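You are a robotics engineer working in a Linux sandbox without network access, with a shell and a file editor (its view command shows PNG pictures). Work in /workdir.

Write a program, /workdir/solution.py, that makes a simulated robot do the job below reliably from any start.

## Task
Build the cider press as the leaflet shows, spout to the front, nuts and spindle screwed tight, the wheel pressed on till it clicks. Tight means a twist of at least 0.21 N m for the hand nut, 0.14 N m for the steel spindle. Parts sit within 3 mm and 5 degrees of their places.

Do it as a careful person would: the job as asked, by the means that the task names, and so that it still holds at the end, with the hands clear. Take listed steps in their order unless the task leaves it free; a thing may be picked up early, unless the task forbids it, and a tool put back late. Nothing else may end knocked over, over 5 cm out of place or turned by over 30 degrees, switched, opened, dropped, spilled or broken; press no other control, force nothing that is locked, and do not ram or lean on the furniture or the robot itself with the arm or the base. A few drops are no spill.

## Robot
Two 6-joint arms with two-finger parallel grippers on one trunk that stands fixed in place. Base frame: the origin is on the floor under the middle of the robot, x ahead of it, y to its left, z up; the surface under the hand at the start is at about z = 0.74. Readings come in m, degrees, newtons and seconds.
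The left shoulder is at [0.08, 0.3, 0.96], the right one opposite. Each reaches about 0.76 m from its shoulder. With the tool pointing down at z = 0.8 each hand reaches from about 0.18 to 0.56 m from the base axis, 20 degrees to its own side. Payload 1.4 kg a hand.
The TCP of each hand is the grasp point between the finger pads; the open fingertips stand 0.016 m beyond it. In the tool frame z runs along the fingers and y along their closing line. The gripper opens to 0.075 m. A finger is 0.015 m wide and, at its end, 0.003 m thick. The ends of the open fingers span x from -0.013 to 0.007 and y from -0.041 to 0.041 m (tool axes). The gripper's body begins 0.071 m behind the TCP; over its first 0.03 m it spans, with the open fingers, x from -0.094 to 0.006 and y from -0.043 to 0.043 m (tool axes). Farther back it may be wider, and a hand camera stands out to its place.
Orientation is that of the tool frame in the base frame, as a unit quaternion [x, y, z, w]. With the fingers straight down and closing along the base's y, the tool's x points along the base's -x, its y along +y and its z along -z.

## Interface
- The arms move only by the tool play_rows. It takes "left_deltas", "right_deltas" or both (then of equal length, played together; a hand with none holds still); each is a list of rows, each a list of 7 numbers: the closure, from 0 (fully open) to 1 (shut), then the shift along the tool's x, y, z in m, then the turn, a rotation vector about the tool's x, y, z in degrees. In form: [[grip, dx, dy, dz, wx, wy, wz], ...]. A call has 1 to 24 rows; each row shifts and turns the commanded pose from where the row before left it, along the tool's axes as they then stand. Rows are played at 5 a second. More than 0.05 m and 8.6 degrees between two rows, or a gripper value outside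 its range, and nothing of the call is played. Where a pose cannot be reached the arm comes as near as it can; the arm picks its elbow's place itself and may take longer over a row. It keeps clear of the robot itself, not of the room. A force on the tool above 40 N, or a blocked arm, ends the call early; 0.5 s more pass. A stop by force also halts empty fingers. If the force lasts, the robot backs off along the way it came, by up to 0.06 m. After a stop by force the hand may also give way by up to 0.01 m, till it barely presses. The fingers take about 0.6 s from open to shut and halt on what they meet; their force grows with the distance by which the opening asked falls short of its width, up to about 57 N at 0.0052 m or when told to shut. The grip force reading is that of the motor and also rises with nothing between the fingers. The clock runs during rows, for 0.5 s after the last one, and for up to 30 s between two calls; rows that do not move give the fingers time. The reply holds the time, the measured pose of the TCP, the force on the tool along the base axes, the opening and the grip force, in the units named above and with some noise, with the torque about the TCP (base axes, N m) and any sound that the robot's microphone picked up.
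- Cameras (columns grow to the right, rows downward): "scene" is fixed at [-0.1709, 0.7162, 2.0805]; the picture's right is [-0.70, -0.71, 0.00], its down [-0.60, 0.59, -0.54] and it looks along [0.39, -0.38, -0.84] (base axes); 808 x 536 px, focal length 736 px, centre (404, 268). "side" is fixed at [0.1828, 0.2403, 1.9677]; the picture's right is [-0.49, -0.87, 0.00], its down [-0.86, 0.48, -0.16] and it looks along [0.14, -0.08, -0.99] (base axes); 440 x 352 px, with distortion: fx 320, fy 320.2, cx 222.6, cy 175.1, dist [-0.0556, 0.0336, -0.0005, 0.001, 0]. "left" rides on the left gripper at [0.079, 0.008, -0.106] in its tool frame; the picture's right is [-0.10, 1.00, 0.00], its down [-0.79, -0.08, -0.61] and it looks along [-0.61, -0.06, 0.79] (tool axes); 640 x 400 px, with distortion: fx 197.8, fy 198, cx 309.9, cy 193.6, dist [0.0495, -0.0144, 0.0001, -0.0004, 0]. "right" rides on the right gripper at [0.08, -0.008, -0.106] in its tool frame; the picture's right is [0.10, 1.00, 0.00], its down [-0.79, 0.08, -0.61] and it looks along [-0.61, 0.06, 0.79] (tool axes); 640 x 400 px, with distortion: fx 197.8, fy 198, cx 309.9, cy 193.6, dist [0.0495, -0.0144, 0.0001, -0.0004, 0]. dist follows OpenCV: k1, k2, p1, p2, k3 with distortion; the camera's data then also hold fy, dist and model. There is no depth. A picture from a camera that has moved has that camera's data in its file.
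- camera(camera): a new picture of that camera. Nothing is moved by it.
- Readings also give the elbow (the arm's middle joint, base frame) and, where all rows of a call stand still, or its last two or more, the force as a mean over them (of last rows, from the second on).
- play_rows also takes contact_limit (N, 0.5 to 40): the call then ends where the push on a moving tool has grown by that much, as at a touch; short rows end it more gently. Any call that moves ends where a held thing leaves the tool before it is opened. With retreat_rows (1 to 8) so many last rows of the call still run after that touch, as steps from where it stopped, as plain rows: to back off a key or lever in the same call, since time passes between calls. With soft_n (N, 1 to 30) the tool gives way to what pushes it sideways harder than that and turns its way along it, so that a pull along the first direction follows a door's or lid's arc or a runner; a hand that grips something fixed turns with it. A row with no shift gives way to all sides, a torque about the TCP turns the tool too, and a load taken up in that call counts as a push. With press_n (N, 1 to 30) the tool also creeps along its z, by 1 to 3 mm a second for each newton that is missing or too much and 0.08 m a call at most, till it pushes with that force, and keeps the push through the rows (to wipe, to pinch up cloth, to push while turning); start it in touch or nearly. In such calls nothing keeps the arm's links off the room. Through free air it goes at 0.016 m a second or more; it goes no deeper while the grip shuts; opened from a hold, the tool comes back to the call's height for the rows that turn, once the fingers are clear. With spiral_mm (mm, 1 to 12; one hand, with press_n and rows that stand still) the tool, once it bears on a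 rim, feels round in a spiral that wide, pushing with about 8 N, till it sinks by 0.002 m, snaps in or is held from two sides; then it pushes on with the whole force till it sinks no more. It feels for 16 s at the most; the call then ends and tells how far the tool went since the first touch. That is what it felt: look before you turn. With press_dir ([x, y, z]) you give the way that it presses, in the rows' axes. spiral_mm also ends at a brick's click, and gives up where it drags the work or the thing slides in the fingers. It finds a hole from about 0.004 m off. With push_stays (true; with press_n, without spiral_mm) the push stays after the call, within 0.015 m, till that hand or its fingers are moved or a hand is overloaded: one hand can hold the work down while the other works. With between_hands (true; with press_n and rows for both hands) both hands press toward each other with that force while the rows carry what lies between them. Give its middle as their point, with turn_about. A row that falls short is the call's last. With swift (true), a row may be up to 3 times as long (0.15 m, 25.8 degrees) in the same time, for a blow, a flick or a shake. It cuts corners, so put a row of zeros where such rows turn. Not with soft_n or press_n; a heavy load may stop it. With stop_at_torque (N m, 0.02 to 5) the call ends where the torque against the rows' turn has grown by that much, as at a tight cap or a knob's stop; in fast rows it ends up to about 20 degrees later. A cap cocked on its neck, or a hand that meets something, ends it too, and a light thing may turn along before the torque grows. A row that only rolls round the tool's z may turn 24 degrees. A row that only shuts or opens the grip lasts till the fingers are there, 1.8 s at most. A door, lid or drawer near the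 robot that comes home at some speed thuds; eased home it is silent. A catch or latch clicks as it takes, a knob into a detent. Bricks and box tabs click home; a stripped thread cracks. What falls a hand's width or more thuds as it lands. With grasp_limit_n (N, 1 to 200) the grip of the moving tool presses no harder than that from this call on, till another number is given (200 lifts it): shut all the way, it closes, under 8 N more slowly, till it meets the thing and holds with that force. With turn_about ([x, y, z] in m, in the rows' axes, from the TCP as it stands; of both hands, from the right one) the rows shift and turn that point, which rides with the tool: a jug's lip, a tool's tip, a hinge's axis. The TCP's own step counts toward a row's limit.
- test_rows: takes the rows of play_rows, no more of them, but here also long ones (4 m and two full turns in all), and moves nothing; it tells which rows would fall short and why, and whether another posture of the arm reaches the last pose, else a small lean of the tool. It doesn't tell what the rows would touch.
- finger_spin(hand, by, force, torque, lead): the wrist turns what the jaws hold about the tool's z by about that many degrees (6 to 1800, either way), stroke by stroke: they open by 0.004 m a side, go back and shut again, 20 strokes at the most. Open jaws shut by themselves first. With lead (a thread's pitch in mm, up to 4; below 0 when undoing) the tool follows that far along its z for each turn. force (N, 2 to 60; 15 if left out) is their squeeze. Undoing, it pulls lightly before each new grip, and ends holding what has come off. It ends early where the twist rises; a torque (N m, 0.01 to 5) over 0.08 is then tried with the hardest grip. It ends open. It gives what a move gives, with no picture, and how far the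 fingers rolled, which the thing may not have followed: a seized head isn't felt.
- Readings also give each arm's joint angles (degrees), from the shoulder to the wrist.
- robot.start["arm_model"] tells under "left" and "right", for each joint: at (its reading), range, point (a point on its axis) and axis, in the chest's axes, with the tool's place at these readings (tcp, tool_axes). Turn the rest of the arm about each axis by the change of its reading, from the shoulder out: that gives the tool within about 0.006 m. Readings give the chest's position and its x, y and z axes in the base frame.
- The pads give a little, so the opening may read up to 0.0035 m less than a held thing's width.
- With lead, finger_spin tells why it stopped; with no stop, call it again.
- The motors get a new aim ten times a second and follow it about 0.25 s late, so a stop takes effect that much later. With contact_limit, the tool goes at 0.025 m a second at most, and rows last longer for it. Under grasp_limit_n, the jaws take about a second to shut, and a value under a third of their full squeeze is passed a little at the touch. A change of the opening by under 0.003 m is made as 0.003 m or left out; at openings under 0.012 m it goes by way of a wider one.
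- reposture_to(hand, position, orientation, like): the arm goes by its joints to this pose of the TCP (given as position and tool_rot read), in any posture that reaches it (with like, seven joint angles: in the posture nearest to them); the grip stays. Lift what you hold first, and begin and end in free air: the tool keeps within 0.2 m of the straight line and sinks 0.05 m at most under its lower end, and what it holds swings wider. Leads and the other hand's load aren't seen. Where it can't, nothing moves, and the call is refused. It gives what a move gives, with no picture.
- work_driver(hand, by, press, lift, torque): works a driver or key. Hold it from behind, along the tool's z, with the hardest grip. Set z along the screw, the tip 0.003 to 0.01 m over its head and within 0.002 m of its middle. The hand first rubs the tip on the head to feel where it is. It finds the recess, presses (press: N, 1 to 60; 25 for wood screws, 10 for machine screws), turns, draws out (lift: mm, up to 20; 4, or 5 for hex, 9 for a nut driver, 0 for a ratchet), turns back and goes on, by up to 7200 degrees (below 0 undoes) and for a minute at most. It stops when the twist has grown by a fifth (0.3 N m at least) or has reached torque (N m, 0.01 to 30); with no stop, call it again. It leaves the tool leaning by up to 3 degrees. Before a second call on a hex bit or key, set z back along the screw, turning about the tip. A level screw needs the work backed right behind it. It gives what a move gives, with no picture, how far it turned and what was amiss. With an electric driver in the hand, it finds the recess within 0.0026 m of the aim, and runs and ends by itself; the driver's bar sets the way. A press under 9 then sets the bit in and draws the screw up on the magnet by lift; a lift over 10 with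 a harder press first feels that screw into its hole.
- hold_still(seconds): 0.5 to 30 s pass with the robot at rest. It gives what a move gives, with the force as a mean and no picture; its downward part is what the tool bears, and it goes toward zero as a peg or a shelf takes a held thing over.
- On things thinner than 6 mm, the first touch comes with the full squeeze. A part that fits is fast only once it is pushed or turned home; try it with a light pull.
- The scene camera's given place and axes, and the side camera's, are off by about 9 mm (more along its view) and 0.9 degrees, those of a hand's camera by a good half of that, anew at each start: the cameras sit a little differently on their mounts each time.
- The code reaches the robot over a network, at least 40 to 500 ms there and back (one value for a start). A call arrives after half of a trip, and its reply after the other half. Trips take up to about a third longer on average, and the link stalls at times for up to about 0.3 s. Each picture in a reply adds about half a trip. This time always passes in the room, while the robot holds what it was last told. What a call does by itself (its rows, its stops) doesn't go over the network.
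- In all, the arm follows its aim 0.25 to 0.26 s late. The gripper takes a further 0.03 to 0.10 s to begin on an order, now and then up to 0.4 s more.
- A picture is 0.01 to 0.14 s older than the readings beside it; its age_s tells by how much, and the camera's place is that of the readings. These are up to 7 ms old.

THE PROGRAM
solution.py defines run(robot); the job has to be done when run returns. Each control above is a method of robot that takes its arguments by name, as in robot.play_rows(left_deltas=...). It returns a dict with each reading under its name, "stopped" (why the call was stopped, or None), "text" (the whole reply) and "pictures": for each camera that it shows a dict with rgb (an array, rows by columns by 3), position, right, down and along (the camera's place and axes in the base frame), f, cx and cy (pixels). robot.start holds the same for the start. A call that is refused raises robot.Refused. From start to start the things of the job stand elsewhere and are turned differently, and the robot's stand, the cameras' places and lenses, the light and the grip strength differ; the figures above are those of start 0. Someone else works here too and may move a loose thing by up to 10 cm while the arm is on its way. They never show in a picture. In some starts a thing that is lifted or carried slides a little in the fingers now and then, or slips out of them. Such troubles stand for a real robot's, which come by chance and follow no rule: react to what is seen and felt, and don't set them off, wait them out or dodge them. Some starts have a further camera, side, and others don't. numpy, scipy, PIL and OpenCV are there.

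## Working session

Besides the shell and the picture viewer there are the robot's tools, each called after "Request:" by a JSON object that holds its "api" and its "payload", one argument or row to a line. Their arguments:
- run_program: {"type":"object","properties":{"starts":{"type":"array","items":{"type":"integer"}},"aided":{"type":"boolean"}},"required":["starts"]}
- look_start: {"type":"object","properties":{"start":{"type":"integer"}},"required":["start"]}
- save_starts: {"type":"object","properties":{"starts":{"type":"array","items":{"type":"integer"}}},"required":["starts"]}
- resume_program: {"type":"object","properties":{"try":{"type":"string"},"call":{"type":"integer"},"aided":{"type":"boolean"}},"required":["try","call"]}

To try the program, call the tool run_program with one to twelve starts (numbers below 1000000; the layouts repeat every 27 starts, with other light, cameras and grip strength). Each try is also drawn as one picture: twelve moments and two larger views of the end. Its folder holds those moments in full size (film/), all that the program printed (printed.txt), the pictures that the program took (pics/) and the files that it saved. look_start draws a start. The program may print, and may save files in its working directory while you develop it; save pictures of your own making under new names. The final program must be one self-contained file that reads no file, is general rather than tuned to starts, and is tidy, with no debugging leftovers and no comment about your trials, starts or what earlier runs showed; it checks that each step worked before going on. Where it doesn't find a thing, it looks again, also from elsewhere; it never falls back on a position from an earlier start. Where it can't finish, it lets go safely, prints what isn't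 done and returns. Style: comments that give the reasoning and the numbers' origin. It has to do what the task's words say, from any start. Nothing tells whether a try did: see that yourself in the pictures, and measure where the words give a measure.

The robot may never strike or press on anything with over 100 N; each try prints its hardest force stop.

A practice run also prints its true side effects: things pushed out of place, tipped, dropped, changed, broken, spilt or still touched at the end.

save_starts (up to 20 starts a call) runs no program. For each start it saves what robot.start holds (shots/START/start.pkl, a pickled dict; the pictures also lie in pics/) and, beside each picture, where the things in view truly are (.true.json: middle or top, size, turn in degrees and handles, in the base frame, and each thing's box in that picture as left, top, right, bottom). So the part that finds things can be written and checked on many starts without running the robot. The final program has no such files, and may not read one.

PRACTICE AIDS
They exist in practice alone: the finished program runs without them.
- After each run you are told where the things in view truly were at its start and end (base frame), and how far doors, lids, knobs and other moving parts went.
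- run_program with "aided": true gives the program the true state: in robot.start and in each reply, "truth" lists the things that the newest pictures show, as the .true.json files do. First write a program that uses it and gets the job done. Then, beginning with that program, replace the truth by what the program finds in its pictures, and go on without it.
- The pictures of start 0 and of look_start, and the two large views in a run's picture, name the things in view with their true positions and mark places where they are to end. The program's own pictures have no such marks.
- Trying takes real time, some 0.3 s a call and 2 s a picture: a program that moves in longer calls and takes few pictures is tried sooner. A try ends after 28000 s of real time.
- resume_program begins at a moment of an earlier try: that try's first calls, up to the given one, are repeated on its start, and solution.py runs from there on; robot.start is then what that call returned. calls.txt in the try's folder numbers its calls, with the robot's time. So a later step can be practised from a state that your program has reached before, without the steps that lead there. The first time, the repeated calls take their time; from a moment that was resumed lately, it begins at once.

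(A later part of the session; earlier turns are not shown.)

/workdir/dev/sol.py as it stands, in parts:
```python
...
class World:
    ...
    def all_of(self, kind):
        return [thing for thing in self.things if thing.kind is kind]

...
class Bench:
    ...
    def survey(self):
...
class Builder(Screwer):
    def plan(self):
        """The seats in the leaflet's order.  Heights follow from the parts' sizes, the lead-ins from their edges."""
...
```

```bash
cd /workdir; cat solution.py; ls; ls runs | tail -5
```

```text
import sys; sys.path.insert(0,'/workdir/dev')
from full import *
def test(b):
    rb=b.arms[0].robot;pan=b.world.all_of(PAN)[0]
    def tr():
        T={t['name']:t for t in rb.last['truth']};print('TRUTH',[(k,T[k]['centre'],T[k]['yaw']) for k in ('juice pan','slotted ring','top hoop','wooden ram') if k in T],flush=True)
    b.survey();b.seats=b.plan();snap(b,'survey');print('spout lost',pan.lost,rb.n)
    b.seats=b.seats[:2]+b.seats[2:]
    for k in range(2): b.look_for_strays();b.fit(b.seats[k])
    drift=Builder.drift
    for goal in ((-3,0),(0,0),(0,2.5),(0,0),(3,0),(0,0),(-2,-2),(0,0)):
        Builder.drift=lambda s,t:drift(s,t)-np.r_[goal,0]*MM
        print('GOAL',goal);b.true_up(PAN);tr()
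    raise SystemError
def run(robot):
    rb=Proxy(robot);logged(lambda:go_on(Builder(rb),rb,test))
__pycache__
dev
montage.py
pics
runs
shots
solution.py
start0
tmp
040_start200
040_start202
040_start204
040_start209
040_start214
```

```bash
cd /workdir/dev; cat src/90_building.py; cat full.py
```

```text
# --------------------------------------------------------------------------------------
# The job, step by step as on the leaflet.
# --------------------------------------------------------------------------------------

# A part with this much play or more is set onto the axis of the press by sight.
ROOMY = 0.0009
# How many mishaps one part may have before the job is given up.
PATIENCE = 10


class Builder(Screwer):
    def plan(self):
        """The seats in the leaflet's order.  Heights follow from the parts' sizes, the lead-ins from their edges."""
        base = self.base
        pan, ring, hoop, beam, spindle = (self.world.all_of(kind)[0] for kind in (PAN, RING, HOOP, BEAM, SPINDLE))
        # The hoop takes the top 12 mm of the staves.
        hoop_z = SLOT_FLOOR + STAVE_TOP - 12
        # The pan's spout goes between two pins 16 mm high, then its bowl between four studs 9 mm high.
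        return [Seat(PAN, base, shift(z=PLATE_TOP), entry=16, lip=9, free=2, play=2),
                Seat(RING, pan, shift(z=PAN_FLOOR), entry=8, free=2.5, play=0.9),
                *(Seat(STAVE, ring, turn_z(45 * k) @ shift(60.4, 0, SLOT_FLOOR) @ turn_z(90), entry=16, free=8, sway=2)
                  for k in range(8)),
                Seat(HOOP, ring, shift(z=hoop_z), entry=12, free=3, play=3),
                Seat(RAM, hoop, shift(z=BOSS_TOP - PAN_FLOOR - hoop_z), entry=101, free=3, play=3),
                Seat(BEAM, base, shift(z=SHOULDER_Z) @ turn_z(90), entry=ROD_TOP - SHOULDER_Z, free=3),
                # A nut slides 10.5 mm down its rod before it bites, the spindle 25.5 mm down its hole.
                *(Seat(NUT, base, shift(0, y, ROD_TOP - 10.5), entry=11.2, spins=True,
                       thread=Thread(1.25, SHOULDER_Z + BEAM_TOP, 0.21)) for y in (-ROD_Y, ROD_Y)),
                Seat(SPINDLE, beam, shift(z=BEAM_TOP - 25.5), entry=25.5, free=5, spins=True,
                     thread=Thread(1.75, PLATE_TOP + BOSS_TOP + RAM_TOP + 1, 0.14)),
                Seat(WHEEL, spindle, shift(z=66.7), entry=11.6, free=3, spins=True)]

    def order_staves(self):
        """Sort the staves' seats so that none bars the way to a later one.

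        The order is found from its end: last comes the seat that is easiest with all the others filled.
        """
        seats = [seat for seat in self.seats if seat.kind is STAVE]
        first = self.seats.index(seats[0])
        takes = np.array([[self.site_of(stave, seats[0], arm).cost for arm in self.arms] for stave in self.world.all_of(STAVE)])
        while seats:
            last = min(seats, key=lambda seat: self.costs_to(
                seat, takes, self.world.scene() + [(STAVE.shape, other.pose()) for other in seats if other is not seat]).mean())
            seats.remove(last)
            self.seats[first + len(seats)] = last
        self.report(" ".join("%d" % (round(yaw_of(seat.relative) / 45 - 2) % 8) for seat in self.seats if seat.kind is STAVE), None, None, self.arms[0])

    def drift(self, thing):
        """How far a part is off the axis of the press.  The pan shares its own with the ring that sits in it."""
        parts = [thing, *self.world.all_of(RING)] if thing.kind is PAN else [thing]
        return np.mean([self.off_axis(part.pose) for part in parts], 0)

    def drag_pan(self, pan):
        """Drag the pan, with all that stands in it, onto the axis: by its spout, with a pull that grows till it slides."""
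        (grips, holds), scene = holds_of(SPOUT), self.world.scene([pan]) + [(BOWL.shape, pan.pose)]
        site = min((Site(arm, SPOUT, pan.pose, 0, scene) for arm in self.arms), key=lambda site: site.cost.min())
        if not np.isfinite(site.cost.min()):
            raise NoWay("no hand gets at the spout")
        arm, hold = site.arm, site.cost.argmin()
        self.reach_for(pan, arm, grips[hold], holds[hold])
        self.shut_on(pan, arm)
        self.report("drag %s tilt %.0f cost %.1f" % (arm.hand, lean_of(arm.tool() @ turn_x(180)), site.cost.min()), None, None, arm)
        way, seen_at, middle = -self.drift(pan), arm.tool(), (inverse(arm.tool()) @ pan.pose)[:3, 3]
        goal = arm.joints_to(moved(arm.tool(), way))
        turns = np.sign(goal - arm.joints)
        # The pull is aimed through the pan's middle.  Once that slides, it goes about 5 mm for each further newton.
        for pull in np.arange(0, 9, 0.2):
            arm.play([arm.aim(goal, turns, pull, unit(way), middle)] * 2)
            if size((arm.tool() - seen_at)[:3] @ (0, 0, PAD, 1)) > 0.0005:
                self.world.loosen(pan, 2 * CREEP)
                self.look(arm)
                seen_at = arm.tool()
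                self.report("pull %.1f %s" % (pull, self.drift(pan) / MM), pan, None, arm)
                if -self.drift(pan) @ unit(way) < 0.0005:
                    break
        arm.push([0])
        self.back_off(arm)

    def true_up(self, kind):
        """See whether a seated part has crept near the 3 mm that are allowed, and if so centre it."""
        seat = next(seat for seat in self.seats if seat.kind is kind)
        for _ in range(3):
            self.world.loosen(seat.thing, 2 * CREEP)
            list(itertools.islice(self.views_of(seat.thing.middle(), 0.23, []), 2))
            self.report("drift %s %s" % (kind.name, self.drift(seat.thing) / MM), seat.thing, None, self.arms[0])
            # Pictures tell it to better than a millimetre.
            if size(self.drift(seat.thing)) < 0.0017:
                return
            try:
                if kind is PAN:
                    self.drag_pan(seat.thing)
                else:
                    self.fetch([seat.thing], seat)
                    self.centre(seat.thing, seat)
                    self.let_go(seat.thing, seat)
            except NoWay:
                if not seat.thing.seated:
                    raise
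                break
        if size(self.drift(seat.thing)) > 0.003:
            print(f"The {kind.name} stays {size(self.drift(seat.thing)) / MM:.1f} mm off the axis.")

    def fit(self, seat):
        """Bring a part into its seat, from whatever state an earlier mishap has left it in."""
        if seat.thing is None or not (seat.thing.seated and seat.has(seat.thing)):
            loose = [each for each in self.world.all_of(seat.kind) if not each.seated]
            thing = self.fetch([each for each in loose if each.holder or seat.has(each)][:1] or loose, seat)
            if not seat.has(thing):
                thing.holder.sounds = ""
                self.carry_to(thing, seat)
                self.insert(thing, seat)
            if seat.play >= ROOMY:
                self.centre(thing, seat)
            if seat.kind is WHEEL:
                self.press_home(thing)
            self.let_go(thing, seat)
        if seat.thread:
            self.screw(seat.thing, seat.thread, seat.failures)
        # Putting things into the pan shifts it.  It is set right for the hoop, and all again while there is still room.
        if seat is [each for each in self.seats if each.kind is STAVE][-1]:
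            self.true_up(PAN)
        for kind in (PAN, HOOP, RAM) if seat.kind is RAM else ():
            self.true_up(kind)
        if seat.kind is RING:
            self.order_staves()
        seat.done = True

    def recover(self):
        """Find out what the hands still hold, and get them clear."""
        for arm in self.arms:
            thing = arm.held
            arm.note(arm.robot.hold_still(seconds=1))
            if thing is not None and arm.is_empty():
                self.world.put(thing, moved(thing.kind.rests[0], thing.middle() * [1, 1, 0] + TABLE_Z * UP), ROLLING)
                thing.lost = thing.fallen = True
            if not self.is_parked(arm):
                self.get_clear(arm)

    def look_for_strays(self):
        """Find the things that pictures have not shown in their places.  Staves are loose till the hoop is on."""
        hoop, = self.world.all_of(HOOP)
        for thing in self.world.things:
            loose = not thing.seated or (thing.kind is STAVE and not hoop.seated)
            if thing.holder is None and thing is not self.base and (thing.lost or (loose and thing.misses > 1)):
                self.find(thing)
        for seat in self.seats:
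            seat.done = seat.done and seat.thing.seated

    def build(self):
        troubled = False
        while seat := self.next_seat():
            try:
                if troubled:
                    self.recover()
                self.look_for_strays()
                self.fit(seat := self.next_seat())
                troubled = False
            except (Trouble, np.linalg.LinAlgError) as trouble:
                print(f"While fitting the {seat.kind.name}: {trouble}.")
                troubled, seat.regrip = True, isinstance(trouble, BadHold)
                seat.failures += 3 if isinstance(trouble, NoWay) else 1
                if seat.failures > PATIENCE:
                    raise

    def leave(self):
        """Put down what is still held, and take the hands away."""
        for arm, attempt in itertools.product(self.arms, range(3)):
            with contextlib.suppress(Trouble, arm.robot.Refused):
                if attempt and (arm.held is not None or not self.is_parked(arm)):
                    self.recover()
                if arm.held is not None:
                    (self.put_aside if attempt < 2 else self.lay_down)(arm.held)
                self.park(arm)


def run(robot):
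    builder = Builder(robot)
    try:
        builder.survey()
        builder.seats = builder.plan()
        builder.build()
        print("The cider press is built.")
    except (Trouble, robot.Refused, np.linalg.LinAlgError) as trouble:
        left = [seat.kind.name for seat in builder.seats if not seat.done]
        print(f"Given up: {trouble}.  Not done: {', '.join(left) or 'all of it'}.")
    builder.leave()
"""Dev harness round the whole job: snapshots after every seat, truth beside the estimates."""
from devrun import *
NAMES={'pan':'juice pan','ring':'slotted ring','stave':'oak stave','hoop':'top hoop','ram':'wooden ram','beam':'cross beam','nut':'hand nut','spindle':'steel spindle'}
def near_truth(b,thing):
    rb=b.arms[0].robot;T=[t for t in (rb.last or {}).get('truth',[]) if t['name']==NAMES.get(thing.kind.name)]
    if not T: return None
    t=min(T,key=lambda t:size(np.array(t['centre'])-thing.middle()));return np.round(np.array(t['centre'])*1e3).astype(int).tolist(),t.get('yaw')
_fit=Builder.fit
def fit(b,seat):
    rb=b.arms[0].robot;k=b.seats.index(seat);print('-- fit',k,seat.kind.name,'call',rb.n,'t',rb.t,flush=True)
    _fit(b,seat)
    print('++ done',k,seat.kind.name,'fails',seat.failures,'at',mm(to_step(inverse(b.base.pose)@seat.thing.pose)),'truth',near_truth(b,seat.thing));snap(b,'s%02d'%k)
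Builder.fit=fit
_recover=Builder.recover
def recover(b):
    snap(b,'t%04d'%b.arms[0].robot.n);_recover(b)
Builder.recover=recover
_take=Handler.take
def take(b,thing,site,hold):
    grips,holds=holds_of(thing.kind);print('    take',thing.kind.name,site.arm.hand,'grip',hold//240,'tilt %.0f'%lean_of(thing.place()@holds[hold]@turn_x(180)),'at',thing.middle().round(3),near_truth(b,thing));_take(b,thing,site,hold)
Handler.take=take
EARLY=(PAN,RING,STAVE,HOOP,RAM);LIMIT=[5200,2700];T0=time.time();sol.PATIENCE=5
_next=Builder.next_seat
def next_seat(b):
    seat=_next(b)
    if seat and sys._getframe(1).f_code.co_name=='build':
        if time.time()-T0>LIMIT[0]: raise RuntimeError('dev time limit')
        if time.time()-T0>LIMIT[1] and seat.kind in EARLY and not any(a.held for a in b.arms) and sys._getframe(1).f_locals.get('troubled'): raise RuntimeError('dev skip')
    return seat
Builder.next_seat=next_seat
def go_on(b,rb,f=None):
    t=time.time()
    try:
        if f: f(b)
        if not b.seats:
            b.survey();b.seats=b.plan()
            print('survey',' '.join('%s%s'%(x.kind.name,'?'*bool(x.lost))+str((x.middle()[:2]*1e3).round().astype(int)) for x in b.world.things if x.kind is not STAVE));snap(b,'survey')
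        try: b.build();print('BUILT')
        except Exception:
            if _next(b).kind not in EARLY: raise
            traceback.print_exc(file=sys.stdout);print('SKIP to the beam from',b.seats.index(_next(b)),[(k,s.failures) for k,s in enumerate(b.seats) if s.failures])
            b.leave();b.seats=[s for s in b.seats if s.done or s.kind not in EARLY]
            for x in b.world.things:
                if x.kind in EARLY: x.lost=False;x.misses=-999
            Builder.look_for_strays=lambda b:[b.find(x) for x in b.world.things if x.lost and x.holder is None and x.kind not in EARLY]
            b.build();print('LATE BUILT')
    except Exception: traceback.print_exc(file=sys.stdout)
    try: b.leave()
    except Exception: traceback.print_exc(file=sys.stdout)
    print('RESULT done',sum(s.done for s in getattr(b,'seats',[])),'failures',[(k,s.kind.name,s.failures) for k,s in enumerate(getattr(b,'seats',[])) if s.failures],'time %.0f wait %.0f robot %.0f calls %d'%(time.time()-t,rb.wait,rb.t,rb.n))
def logged(do):
    """all prints go to log.txt; only troubles and the result are printed"""
    import resource
    with open('log.txt','w',buffering=1) as f,contextlib.redirect_stdout(f): do()
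    L=open('log.txt').read().splitlines();out=[]
    for l in L:
        if l.startswith(('While','!!','RESULT','BUILT','Given','LATE','SKIP')) or 'Error' in l:
            l=l.replace('While fitting the ','').replace('stopped None','').replace('play_rows ','')[:110]
            if not out or out[-1]!=l: out.append(l)
    print(' | '.join(out[:5]+['...']+out[-3:] if len(out)>9 else out),'rss',resource.getrusage(0).ru_maxrss//1024)
def whole(robot):
    rb=Proxy(robot);logged(lambda:go_on(Builder(rb),rb))
def resume(robot,run,name,f=None):
    rb=Proxy(robot);b=restore(rb,run,name);b.world.rng=b.rng;logged(lambda:go_on(b,rb,f))
```

Request:
{"api": "run_program", "payload": {
  "starts": [224,226,230,216,222],
  "aided": true
}}

```text
start 224: the program ran to its end; ended at 9 s after 4 calls; force stops 0; side effects: none; picture: runs/041_start224/film.png
truly, at the start (base frame, m): juice pan middle [0.54, 0.372, 0.752], turned -180.0 degrees; slotted ring middle [0.754, 0.351, 0.75], turned 145.0 degrees; oak stave middle [0.446, -0.195, 0.798], turned -77.0 degrees; oak stave middle [0.458, -0.248, 0.798], turned -77.0 degrees; oak stave middle [0.47, -0.301, 0.798], turned -77.0 degrees; oak stave middle [0.482, -0.353, 0.798], turned -77.0 degrees; oak stave middle [0.494, -0.184, 0.798], turned -77.0 degrees; oak stave middle [0.506, -0.237, 0.798], turned -77.0 degrees; oak stave middle [0.518, -0.29, 0.798], turned -77.0 degrees; oak stave middle [0.53, -0.342, 0.798], turned -77.0 degrees; top hoop middle [0.758, -0.214, 0.749], turned 2.0 degrees; wooden ram middle [0.666, -0.463, 0.798], turned -86.0 degrees; cross beam middle [0.44, 0.031, 0.751], turned 88.0 degrees; hand nut middle [0.464, 0.504, 0.749], turned -99.0 degrees; hand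 nut middle [0.463, 0.208, 0.749], turned -106.0 degrees; steel spindle middle [0.63, -0.29, 0.751], turned -104.0 degrees
truly, at the end (base frame, m): juice pan middle [0.54, 0.372, 0.752], turned -180.0 degrees; slotted ring middle [0.754, 0.351, 0.75], turned 145.0 degrees; oak stave middle [0.446, -0.195, 0.798], turned -77.0 degrees; oak stave middle [0.458, -0.248, 0.798], turned -77.0 degrees; oak stave middle [0.47, -0.301, 0.798], turned -77.0 degrees; oak stave middle [0.482, -0.353, 0.798], turned -77.0 degrees; oak stave middle [0.494, -0.184, 0.798], turned -77.0 degrees; oak stave middle [0.506, -0.237, 0.798], turned -77.0 degrees; oak stave middle [0.518, -0.29, 0.798], turned -77.0 degrees; oak stave middle [0.53, -0.342, 0.798], turned -77.0 degrees; top hoop middle [0.758, -0.214, 0.749], turned 2.0 degrees; wooden ram middle [0.666, -0.463, 0.798], turned -86.0 degrees; cross beam middle [0.44, 0.031, 0.751], turned 88.0 degrees; hand nut middle [0.464, 0.504, 0.749], turned -99.0 degrees; hand nut middle [0.463, 0.208, 0.749], turned -106.0 degrees; steel spindle middle [0.63, -0.29, 0.751], turned -104.0 degrees
IndexError: list index out of range | RESULT done 0 failures [] time 10 wait 10 robot 9 calls 4 rss 101

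start 226: the program ran to its end; ended at 9 s after 4 calls; force stops 0; side effects: none; picture: runs/041_start226/film.png
truly, at the start (base frame, m): juice pan middle [0.536, 0.317, 0.752], turned -179.0 degrees; slotted ring middle [0.741, 0.289, 0.75], turned -98.0 degrees; oak stave middle [0.446, -0.243, 0.798], turned -87.0 degrees; oak stave middle [0.448, -0.297, 0.798], turned -87.0 degrees; oak stave middle [0.451, -0.351, 0.798], turned -87.0 degrees; oak stave middle [0.453, -0.405, 0.798], turned -87.0 degrees; oak stave middle [0.496, -0.241, 0.798], turned -87.0 degrees; oak stave middle [0.498, -0.295, 0.798], turned -87.0 degrees; oak stave middle [0.501, -0.349, 0.798], turned -87.0 degrees; oak stave middle [0.503, -0.403, 0.798], turned -87.0 degrees; top hoop middle [0.706, -0.29, 0.749], turned 170.0 degrees; wooden ram middle [0.714, -0.463, 0.798], turned -140.0 degrees; cross beam middle [0.471, -0.055, 0.751], turned 78.0 degrees; hand nut middle [0.483, 0.479, 0.749], turned -115.0 degrees; hand nut middle [0.465, 0.132, 0.749], turned 132.0 degrees; steel spindle middle [0.484, -0.571, 0.751], turned 22.0 degrees
truly, at the end (base frame, m): juice pan middle [0.536, 0.317, 0.752], turned -179.0 degrees; slotted ring middle [0.741, 0.289, 0.75], turned -98.0 degrees; oak stave middle [0.446, -0.243, 0.798], turned -87.0 degrees; oak stave middle [0.448, -0.297, 0.798], turned -87.0 degrees; oak stave middle [0.451, -0.351, 0.798], turned -87.0 degrees; oak stave middle [0.453, -0.405, 0.798], turned -87.0 degrees; oak stave middle [0.496, -0.241, 0.798], turned -87.0 degrees; oak stave middle [0.498, -0.295, 0.798], turned -87.0 degrees; oak stave middle [0.501, -0.349, 0.798], turned -87.0 degrees; oak stave middle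 [0.503, -0.403, 0.798], turned -87.0 degrees; top hoop middle [0.706, -0.29, 0.749], turned 170.0 degrees; wooden ram middle [0.714, -0.463, 0.798], turned -140.0 degrees; cross beam middle [0.471, -0.055, 0.751], turned 78.0 degrees; hand nut middle [0.483, 0.479, 0.749], turned -115.0 degrees; hand nut middle [0.465, 0.132, 0.749], turned 132.0 degrees; steel spindle middle [0.484, -0.571, 0.751], turned 22.0 degrees
IndexError: list index out of range | RESULT done 0 failures [] time 8 wait 8 robot 9 calls 4 rss 101

start 230: the program ran to its end; ended at 10 s after 4 calls; force stops 0; side effects: none; picture: runs/041_start230/film.png
truly, at the start (base frame, m): juice pan middle [0.54, 0.372, 0.752], turned -180.0 degrees; slotted ring middle [0.743, 0.349, 0.75], turned 12.0 degrees; oak stave middle [0.47, -0.184, 0.798], turned -90.0 degrees; oak stave middle [0.47, -0.238, 0.798], turned -90.0 degrees; oak stave middle [0.47, -0.292, 0.798], turned -90.0 degrees; oak stave middle [0.47, -0.346, 0.798], turned -90.0 degrees; oak stave middle [0.52, -0.184, 0.798], turned -90.0 degrees; oak stave middle [0.52, -0.238, 0.798], turned -90.0 degrees; oak stave middle [0.52, -0.292, 0.798], turned -90.0 degrees; oak stave middle [0.52, -0.346, 0.798], turned -90.0 degrees; top hoop middle [0.652, -0.23, 0.749], turned 88.0 degrees; wooden ram middle [0.69, -0.424, 0.798], turned -15.0 degrees; cross beam middle [0.473, 0.007, 0.751], turned 71.0 degrees; hand nut middle [0.472, 0.511, 0.749], turned -80.0 degrees; hand nut middle [0.502, 0.208, 0.749], turned -117.0 degrees; steel spindle middle [0.416, -0.359, 0.751], turned -51.0 degrees
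truly, at the end (base frame, m): juice pan middle [0.54, 0.372, 0.752], turned -180.0 degrees; slotted ring middle [0.743, 0.349, 0.75], turned 12.0 degrees; oak stave middle [0.47, -0.184, 0.798], turned -90.0 degrees; oak stave middle [0.47, -0.238, 0.798], turned -90.0 degrees; oak stave middle [0.47, -0.292, 0.798], turned -90.0 degrees; oak stave middle [0.47, -0.346, 0.798], turned -90.0 degrees; oak stave middle [0.52, -0.184, 0.798], turned -90.0 degrees; oak stave middle [0.52, -0.238, 0.798], turned -90.0 degrees; oak stave middle [0.52, -0.292, 0.798], turned -90.0 degrees; oak stave middle [0.52, -0.346, 0.798], turned -90.0 degrees; top hoop middle [0.652, -0.23, 0.749], turned 88.0 degrees; wooden ram middle [0.69, -0.424, 0.798], turned -15.0 degrees; cross beam middle [0.473, 0.007, 0.751], turned 71.0 degrees; hand nut middle [0.472, 0.511, 0.749], turned -80.0 degrees; hand nut middle [0.502, 0.208, 0.749], turned -117.0 degrees; steel spindle middle [0.416, -0.359, 0.751], turned -51.0 degrees
IndexError: list index out of range | RESULT done 0 failures [] time 11 wait 11 robot 10 calls 4 rss 101

start 216: the program ran to its end; ended at 10 s after 4 calls; force stops 0; side effects: none; picture: runs/041_start216/film.png
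truly, at the start (base frame, m): juice pan middle [0.39, 0.422, 0.752], turned -180.0 degrees; slotted ring middle [0.616, 0.355, 0.75], turned 120.0 degrees; oak stave middle [0.299, -0.105, 0.798], turned -90.0 degrees; oak stave middle [0.299, -0.159, 0.798], turned -90.0 degrees; oak stave middle [0.299, -0.213, 0.798], turned -90.0 degrees; oak stave middle [0.299, -0.267, 0.798], turned -90.0 degrees; oak stave middle [0.349, -0.105, 0.798], turned -90.0 degrees; oak stave middle [0.349, -0.159, 0.798], turned -90.0 degrees; oak stave middle [0.349, -0.213, 0.798], turned -90.0 degrees; oak stave middle [0.349, -0.267, 0.798], turned -90.0 degrees; top hoop middle [0.537, -0.157, 0.749], turned 26.0 degrees; wooden ram middle [0.461, -0.354, 0.798], turned 89.0 degrees; cross beam middle [0.311, 0.08, 0.751], turned -94.0 degrees; hand nut middle [0.329, 0.549, 0.749], turned -113.0 degrees; hand nut middle [0.392, 0.281, 0.749], turned -89.0 degrees; steel spindle middle [0.298, -0.366, 0.751], turned -77.0 degrees
truly, at the end (base frame, m): juice pan middle [0.39, 0.422, 0.752], turned -180.0 degrees; slotted ring middle [0.616, 0.355, 0.75], turned 120.0 degrees; oak stave middle [0.299, -0.105, 0.798], turned -90.0 degrees; oak stave middle [0.299, -0.159, 0.798], turned -90.0 degrees; oak stave middle [0.299, -0.213, 0.798], turned -90.0 degrees; oak stave middle [0.299, -0.267, 0.798], turned -90.0 degrees; oak stave middle [0.349, -0.105, 0.798], turned -90.0 degrees; oak stave middle [0.349, -0.159, 0.798], turned -90.0 degrees; oak stave middle [0.349, -0.213, 0.798], turned -90.0 degrees; oak stave middle [0.349, -0.267, 0.798], turned -90.0 degrees; top hoop middle [0.537, -0.157, 0.749], turned 26.0 degrees; wooden ram middle [0.461, -0.354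, 0.798], turned 89.0 degrees; cross beam middle [0.311, 0.08, 0.751], turned -94.0 degrees; hand nut middle [0.329, 0.549, 0.749], turned -113.0 degrees; hand nut middle [0.392, 0.281, 0.749], turned -89.0 degrees; steel spindle middle [0.298, -0.366, 0.751], turned -77.0 degrees
IndexError: list index out of range | RESULT done 0 failures [] time 10 wait 10 robot 10 calls 4 rss 101

start 222: the program ran to its end; ended at 9 s after 4 calls; force stops 0; side effects: none; picture: runs/041_start222/film.png
truly, at the start (base frame, m): juice pan middle [0.49, 0.422, 0.752], turned -180.0 degrees; slotted ring middle [0.689, 0.383, 0.75], turned 8.0 degrees; oak stave middle [0.392, -0.117, 0.798], turned -89.0 degrees; oak stave middle [0.393, -0.171, 0.798], turned -89.0 degrees; oak stave middle [0.393, -0.225, 0.798], turned -89.0 degrees; oak stave middle [0.394, -0.279, 0.798], turned -89.0 degrees; oak stave middle [0.442, -0.116, 0.798], turned -89.0 degrees; oak stave middle [0.443, -0.17, 0.798], turned -89.0 degrees; oak stave middle [0.443, -0.224, 0.798], turned -89.0 degrees; oak stave middle [0.444, -0.278, 0.798], turned -89.0 degrees; top hoop middle [0.763, -0.158, 0.749], turned 127.0 degrees; wooden ram middle [0.597, -0.345, 0.798], turned 32.0 degrees; cross beam middle [0.426, 0.089, 0.751], turned -96.0 degrees; hand nut middle [0.414, 0.562, 0.749], turned -129.0 degrees; hand nut middle [0.392, 0.268, 0.749], turned 91.0 degrees; steel spindle middle [0.521, -0.139, 0.751], turned 158.0 degrees
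truly, at the end (base frame, m): juice pan middle [0.49, 0.422, 0.752], turned -180.0 degrees; slotted ring middle [0.689, 0.383, 0.75], turned 8.0 degrees; oak stave middle [0.392, -0.117, 0.798], turned -89.0 degrees; oak stave middle [0.393, -0.171, 0.798], turned -89.0 degrees; oak stave middle [0.393, -0.225, 0.798], turned -89.0 degrees; oak stave middle [0.394, -0.279, 0.798], turned -89.0 degrees; oak stave middle [0.442, -0.116, 0.798], turned -89.0 degrees; oak stave middle [0.443, -0.17, 0.798], turned -89.0 degrees; oak stave middle [0.443, -0.224, 0.798], turned -89.0 degrees; oak stave middle [0.444, -0.278, 0.798], turned -89.0 degrees; top hoop middle [0.763, -0.158, 0.749], turned 127.0 degrees; wooden ram middle [0.597, -0.345, 0.798], turned 32.0 degrees; cross beam middle [0.426, 0.089, 0.751], turned -96.0 degrees; hand nut middle [0.414, 0.562, 0.749], turned -129.0 degrees; hand nut middle [0.392, 0.268, 0.749], turned 91.0 degrees; steel spindle middle [0.521, -0.139, 0.751], turned 158.0 degrees
IndexError: list index out of range | RESULT done 0 failures [] time 10 wait 10 robot 9 calls 4 rss 101
```

```bash
cd /workdir; python - <<'E'
s=open('solution.py').read()
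s=s.replace("rb=b.arms[0].robot;pan=b.world.all_of(PAN)[0]","rb=b.arms[0].robot")
s=s.replace("b.survey();b.seats=b.plan();","b.survey();pan=b.world.all_of(PAN)[0];b.seats=b.plan();")
open('solution.py','w').write(s)
E
```

```text
(no output)
```

Request:
{"api": "run_program", "payload": {
  "starts": [224,226,230,216,222],
  "aided": true
}}

```text
start 224: the program ran to its end; ended at 972 s after 699 calls; force stops 0; side effects: none; picture: runs/042_start224/film.png
truly, at the start (base frame, m): juice pan middle [0.54, 0.372, 0.752], turned -180.0 degrees; slotted ring middle [0.754, 0.351, 0.75], turned 145.0 degrees; oak stave middle [0.446, -0.195, 0.798], turned -77.0 degrees; oak stave middle [0.458, -0.248, 0.798], turned -77.0 degrees; oak stave middle [0.47, -0.301, 0.798], turned -77.0 degrees; oak stave middle [0.482, -0.353, 0.798], turned -77.0 degrees; oak stave middle [0.494, -0.184, 0.798], turned -77.0 degrees; oak stave middle [0.506, -0.237, 0.798], turned -77.0 degrees; oak stave middle [0.518, -0.29, 0.798], turned -77.0 degrees; oak stave middle [0.53, -0.342, 0.798], turned -77.0 degrees; top hoop middle [0.758, -0.214, 0.749], turned 2.0 degrees; wooden ram middle [0.666, -0.463, 0.798], turned -86.0 degrees; cross beam middle [0.44, 0.031, 0.751], turned 88.0 degrees; hand nut middle [0.464, 0.504, 0.749], turned -99.0 degrees; hand nut middle [0.463, 0.208, 0.749], turned -106.0 degrees; steel spindle middle [0.63, -0.29, 0.751], turned -104.0 degrees
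truly, at the end (base frame, m): juice pan middle [0.628, 0.05, 0.774], turned -90.0 degrees; slotted ring middle [0.645, 0.049, 0.776], turned 135.0 degrees; oak stave middle [0.446, -0.195, 0.798], turned -77.0 degrees; oak stave middle [0.458, -0.248, 0.798], turned -77.0 degrees; oak stave middle [0.47, -0.301, 0.798], turned -77.0 degrees; oak stave middle [0.482, -0.353, 0.798], turned -77.0 degrees; oak stave middle [0.494, -0.184, 0.798], turned -77.0 degrees; oak stave middle [0.506, -0.237, 0.798], turned -77.0 degrees; oak stave middle [0.518, -0.29, 0.798], turned -77.0 degrees; oak stave middle [0.53, -0.342, 0.798], turned -77.0 degrees; top hoop middle [0.758, -0.214, 0.749], turned 2.0 degrees; wooden ram middle [0.666, -0.463, 0.798], turned -86.0 degrees; cross beam middle [0.44, 0.031, 0.751], turned 88.0 degrees; hand nut middle [0.464, 0.504, 0.749], turned -99.0 degrees; hand nut middle [0.463, 0.208, 0.749], turned -106.0 degrees; steel spindle middle [0.63, -0.29, 0.751], turned -104.0 degrees
    raise SystemError | SystemError | RESULT done 2 failures [] time 1381 wait 1259 robot 972 calls 699 rss 251

start 226: the program ran to its end; ended at 268 s after 155 calls; force stops 0; side effects: none; picture: runs/042_start226/film.png
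truly, at the start (base frame, m): juice pan middle [0.536, 0.317, 0.752], turned -179.0 degrees; slotted ring middle [0.741, 0.289, 0.75], turned -98.0 degrees; oak stave middle [0.446, -0.243, 0.798], turned -87.0 degrees; oak stave middle [0.448, -0.297, 0.798], turned -87.0 degrees; oak stave middle [0.451, -0.351, 0.798], turned -87.0 degrees; oak stave middle [0.453, -0.405, 0.798], turned -87.0 degrees; oak stave middle [0.496, -0.241, 0.798], turned -87.0 degrees; oak stave middle [0.498, -0.295, 0.798], turned -87.0 degrees; oak stave middle [0.501, -0.349, 0.798], turned -87.0 degrees; oak stave middle [0.503, -0.403, 0.798], turned -87.0 degrees; top hoop middle [0.706, -0.29, 0.749], turned 170.0 degrees; wooden ram middle [0.714, -0.463, 0.798], turned -140.0 degrees; cross beam middle [0.471, -0.055, 0.751], turned 78.0 degrees; hand nut middle [0.483, 0.479, 0.749], turned -115.0 degrees; hand nut middle [0.465, 0.132, 0.749], turned 132.0 degrees; steel spindle middle [0.484, -0.571, 0.751], turned 22.0 degrees
truly, at the end (base frame, m): juice pan middle [0.629, 0.002, 0.774], turned -89.0 degrees; slotted ring middle [0.506, 0.267, 0.75], turned -86.0 degrees; oak stave middle [0.446, -0.243, 0.798], turned -87.0 degrees; oak stave middle [0.448, -0.297, 0.798], turned -87.0 degrees; oak stave middle [0.451, -0.351, 0.798], turned -87.0 degrees; oak stave middle [0.453, -0.405, 0.798], turned -87.0 degrees; oak stave middle [0.496, -0.241, 0.798], turned -87.0 degrees; oak stave middle [0.498, -0.295, 0.798], turned -87.0 degrees; oak stave middle [0.501, -0.349, 0.798], turned -87.0 degrees; oak stave middle [0.503, -0.403, 0.798], turned -87.0 degrees; top hoop middle [0.706, -0.29, 0.749], turned 170.0 degrees; wooden ram middle [0.714, -0.463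, 0.798], turned -140.0 degrees; cross beam middle [0.471, -0.055, 0.751], turned 78.0 degrees; hand nut middle [0.483, 0.479, 0.749], turned -115.0 degrees; hand nut middle [0.465, 0.132, 0.749], turned 132.0 degrees; steel spindle middle [0.484, -0.571, 0.751], turned 22.0 degrees
RESULT done 1 failures [] time 338 wait 255 robot 268 calls 155 rss 251

start 230: the program ran to its end; ended at 1092 s after 684 calls; force stops 0; side effects: none; picture: runs/042_start230/film.png
truly, at the start (base frame, m): juice pan middle [0.54, 0.372, 0.752], turned -180.0 degrees; slotted ring middle [0.743, 0.349, 0.75], turned 12.0 degrees; oak stave middle [0.47, -0.184, 0.798], turned -90.0 degrees; oak stave middle [0.47, -0.238, 0.798], turned -90.0 degrees; oak stave middle [0.47, -0.292, 0.798], turned -90.0 degrees; oak stave middle [0.47, -0.346, 0.798], turned -90.0 degrees; oak stave middle [0.52, -0.184, 0.798], turned -90.0 degrees; oak stave middle [0.52, -0.238, 0.798], turned -90.0 degrees; oak stave middle [0.52, -0.292, 0.798], turned -90.0 degrees; oak stave middle [0.52, -0.346, 0.798], turned -90.0 degrees; top hoop middle [0.652, -0.23, 0.749], turned 88.0 degrees; wooden ram middle [0.69, -0.424, 0.798], turned -15.0 degrees; cross beam middle [0.473, 0.007, 0.751], turned 71.0 degrees; hand nut middle [0.472, 0.511, 0.749], turned -80.0 degrees; hand nut middle [0.502, 0.208, 0.749], turned -117.0 degrees; steel spindle middle [0.416, -0.359, 0.751], turned -51.0 degrees
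truly, at the end (base frame, m): juice pan middle [0.628, 0.05, 0.774], turned -91.0 degrees; slotted ring middle [0.645, 0.05, 0.776], turned -1.0 degrees; oak stave middle [0.47, -0.184, 0.798], turned -90.0 degrees; oak stave middle [0.47, -0.238, 0.798], turned -90.0 degrees; oak stave middle [0.47, -0.292, 0.798], turned -90.0 degrees; oak stave middle [0.47, -0.346, 0.798], turned -90.0 degrees; oak stave middle [0.52, -0.184, 0.798], turned -90.0 degrees; oak stave middle [0.52, -0.238, 0.798], turned -90.0 degrees; oak stave middle [0.52, -0.292, 0.798], turned -90.0 degrees; oak stave middle [0.52, -0.346, 0.798], turned -90.0 degrees; top hoop middle [0.652, -0.23, 0.749], turned 88.0 degrees; wooden ram middle [0.69, -0.424, 0.798], turned -15.0 degrees; cross beam middle [0.473, 0.007, 0.751], turned 71.0 degrees; hand nut middle [0.472, 0.511, 0.749], turned -80.0 degrees; hand nut middle [0.502, 0.208, 0.749], turned -117.0 degrees; steel spindle middle [0.416, -0.359, 0.751], turned -51.0 degrees
    raise SystemError | SystemError | RESULT done 2 failures [] time 1453 wait 1340 robot 1092 calls 684 rss 248

start 216: the program ran to its end; ended at 1422 s after 861 calls; force stops 0; side effects: none; picture: runs/042_start216/film.png
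truly, at the start (base frame, m): juice pan middle [0.39, 0.422, 0.752], turned -180.0 degrees; slotted ring middle [0.616, 0.355, 0.75], turned 120.0 degrees; oak stave middle [0.299, -0.105, 0.798], turned -90.0 degrees; oak stave middle [0.299, -0.159, 0.798], turned -90.0 degrees; oak stave middle [0.299, -0.213, 0.798], turned -90.0 degrees; oak stave middle [0.299, -0.267, 0.798], turned -90.0 degrees; oak stave middle [0.349, -0.105, 0.798], turned -90.0 degrees; oak stave middle [0.349, -0.159, 0.798], turned -90.0 degrees; oak stave middle [0.349, -0.213, 0.798], turned -90.0 degrees; oak stave middle [0.349, -0.267, 0.798], turned -90.0 degrees; top hoop middle [0.537, -0.157, 0.749], turned 26.0 degrees; wooden ram middle [0.461, -0.354, 0.798], turned 89.0 degrees; cross beam middle [0.311, 0.08, 0.751], turned -94.0 degrees; hand nut middle [0.329, 0.549, 0.749], turned -113.0 degrees; hand nut middle [0.392, 0.281, 0.749], turned -89.0 degrees; steel spindle middle [0.298, -0.366, 0.751], turned -77.0 degrees
truly, at the end (base frame, m): juice pan middle [0.478, 0.099, 0.774], turned -90.0 degrees; slotted ring middle [0.495, 0.099, 0.776], turned 90.0 degrees; oak stave middle [0.299, -0.105, 0.798], turned -90.0 degrees; oak stave middle [0.299, -0.159, 0.798], turned -90.0 degrees; oak stave middle [0.299, -0.213, 0.798], turned -90.0 degrees; oak stave middle [0.299, -0.267, 0.798], turned -90.0 degrees; oak stave middle [0.349, -0.105, 0.798], turned -90.0 degrees; oak stave middle [0.349, -0.159, 0.798], turned -90.0 degrees; oak stave middle [0.349, -0.213, 0.798], turned -90.0 degrees; oak stave middle [0.349, -0.267, 0.798], turned -90.0 degrees; top hoop middle [0.537, -0.157, 0.749], turned 26.0 degrees; wooden ram middle [0.461, -0.354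, 0.798], turned 89.0 degrees; cross beam middle [0.311, 0.08, 0.751], turned -94.0 degrees; hand nut middle [0.329, 0.549, 0.749], turned -113.0 degrees; hand nut middle [0.392, 0.281, 0.749], turned -89.0 degrees; steel spindle middle [0.298, -0.366, 0.751], turned -77.0 degrees
    raise SystemError | SystemError | RESULT done 2 failures [] time 2126 wait 1986 robot 1421 calls 861 rss 252

start 222: the program ran to its end; ended at 224 s after 128 calls; force stops 0; side effects: none; picture: runs/042_start222/film.png
truly, at the start (base frame, m): juice pan middle [0.49, 0.422, 0.752], turned -180.0 degrees; slotted ring middle [0.689, 0.383, 0.75], turned 8.0 degrees; oak stave middle [0.392, -0.117, 0.798], turned -89.0 degrees; oak stave middle [0.393, -0.171, 0.798], turned -89.0 degrees; oak stave middle [0.393, -0.225, 0.798], turned -89.0 degrees; oak stave middle [0.394, -0.279, 0.798], turned -89.0 degrees; oak stave middle [0.442, -0.116, 0.798], turned -89.0 degrees; oak stave middle [0.443, -0.17, 0.798], turned -89.0 degrees; oak stave middle [0.443, -0.224, 0.798], turned -89.0 degrees; oak stave middle [0.444, -0.278, 0.798], turned -89.0 degrees; top hoop middle [0.763, -0.158, 0.749], turned 127.0 degrees; wooden ram middle [0.597, -0.345, 0.798], turned 32.0 degrees; cross beam middle [0.426, 0.089, 0.751], turned -96.0 degrees; hand nut middle [0.414, 0.562, 0.749], turned -129.0 degrees; hand nut middle [0.392, 0.268, 0.749], turned 91.0 degrees; steel spindle middle [0.521, -0.139, 0.751], turned 158.0 degrees
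truly, at the end (base frame, m): juice pan middle [0.577, 0.1, 0.774], turned -90.0 degrees; slotted ring middle [0.706, 0.471, 0.75], turned 9.0 degrees; oak stave middle [0.392, -0.117, 0.798], turned -89.0 degrees; oak stave middle [0.393, -0.171, 0.798], turned -89.0 degrees; oak stave middle [0.393, -0.225, 0.798], turned -89.0 degrees; oak stave middle [0.394, -0.279, 0.798], turned -89.0 degrees; oak stave middle [0.442, -0.116, 0.798], turned -89.0 degrees; oak stave middle [0.443, -0.17, 0.798], turned -89.0 degrees; oak stave middle [0.443, -0.224, 0.798], turned -89.0 degrees; oak stave middle [0.444, -0.278, 0.798], turned -89.0 degrees; top hoop middle [0.763, -0.158, 0.749], turned 127.0 degrees; wooden ram middle [0.597, -0.345, 0.798], turned 32.0 degrees; cross beam middle [0.426, 0.089, 0.751], turned -96.0 degrees; hand nut middle [0.414, 0.562, 0.749], turned -129.0 degrees; hand nut middle [0.392, 0.268, 0.749], turned 91.0 degrees; steel spindle middle [0.521, -0.139, 0.751], turned 158.0 degrees
RESULT done 1 failures [] time 303 wait 220 robot 224 calls 128 rss 249
```

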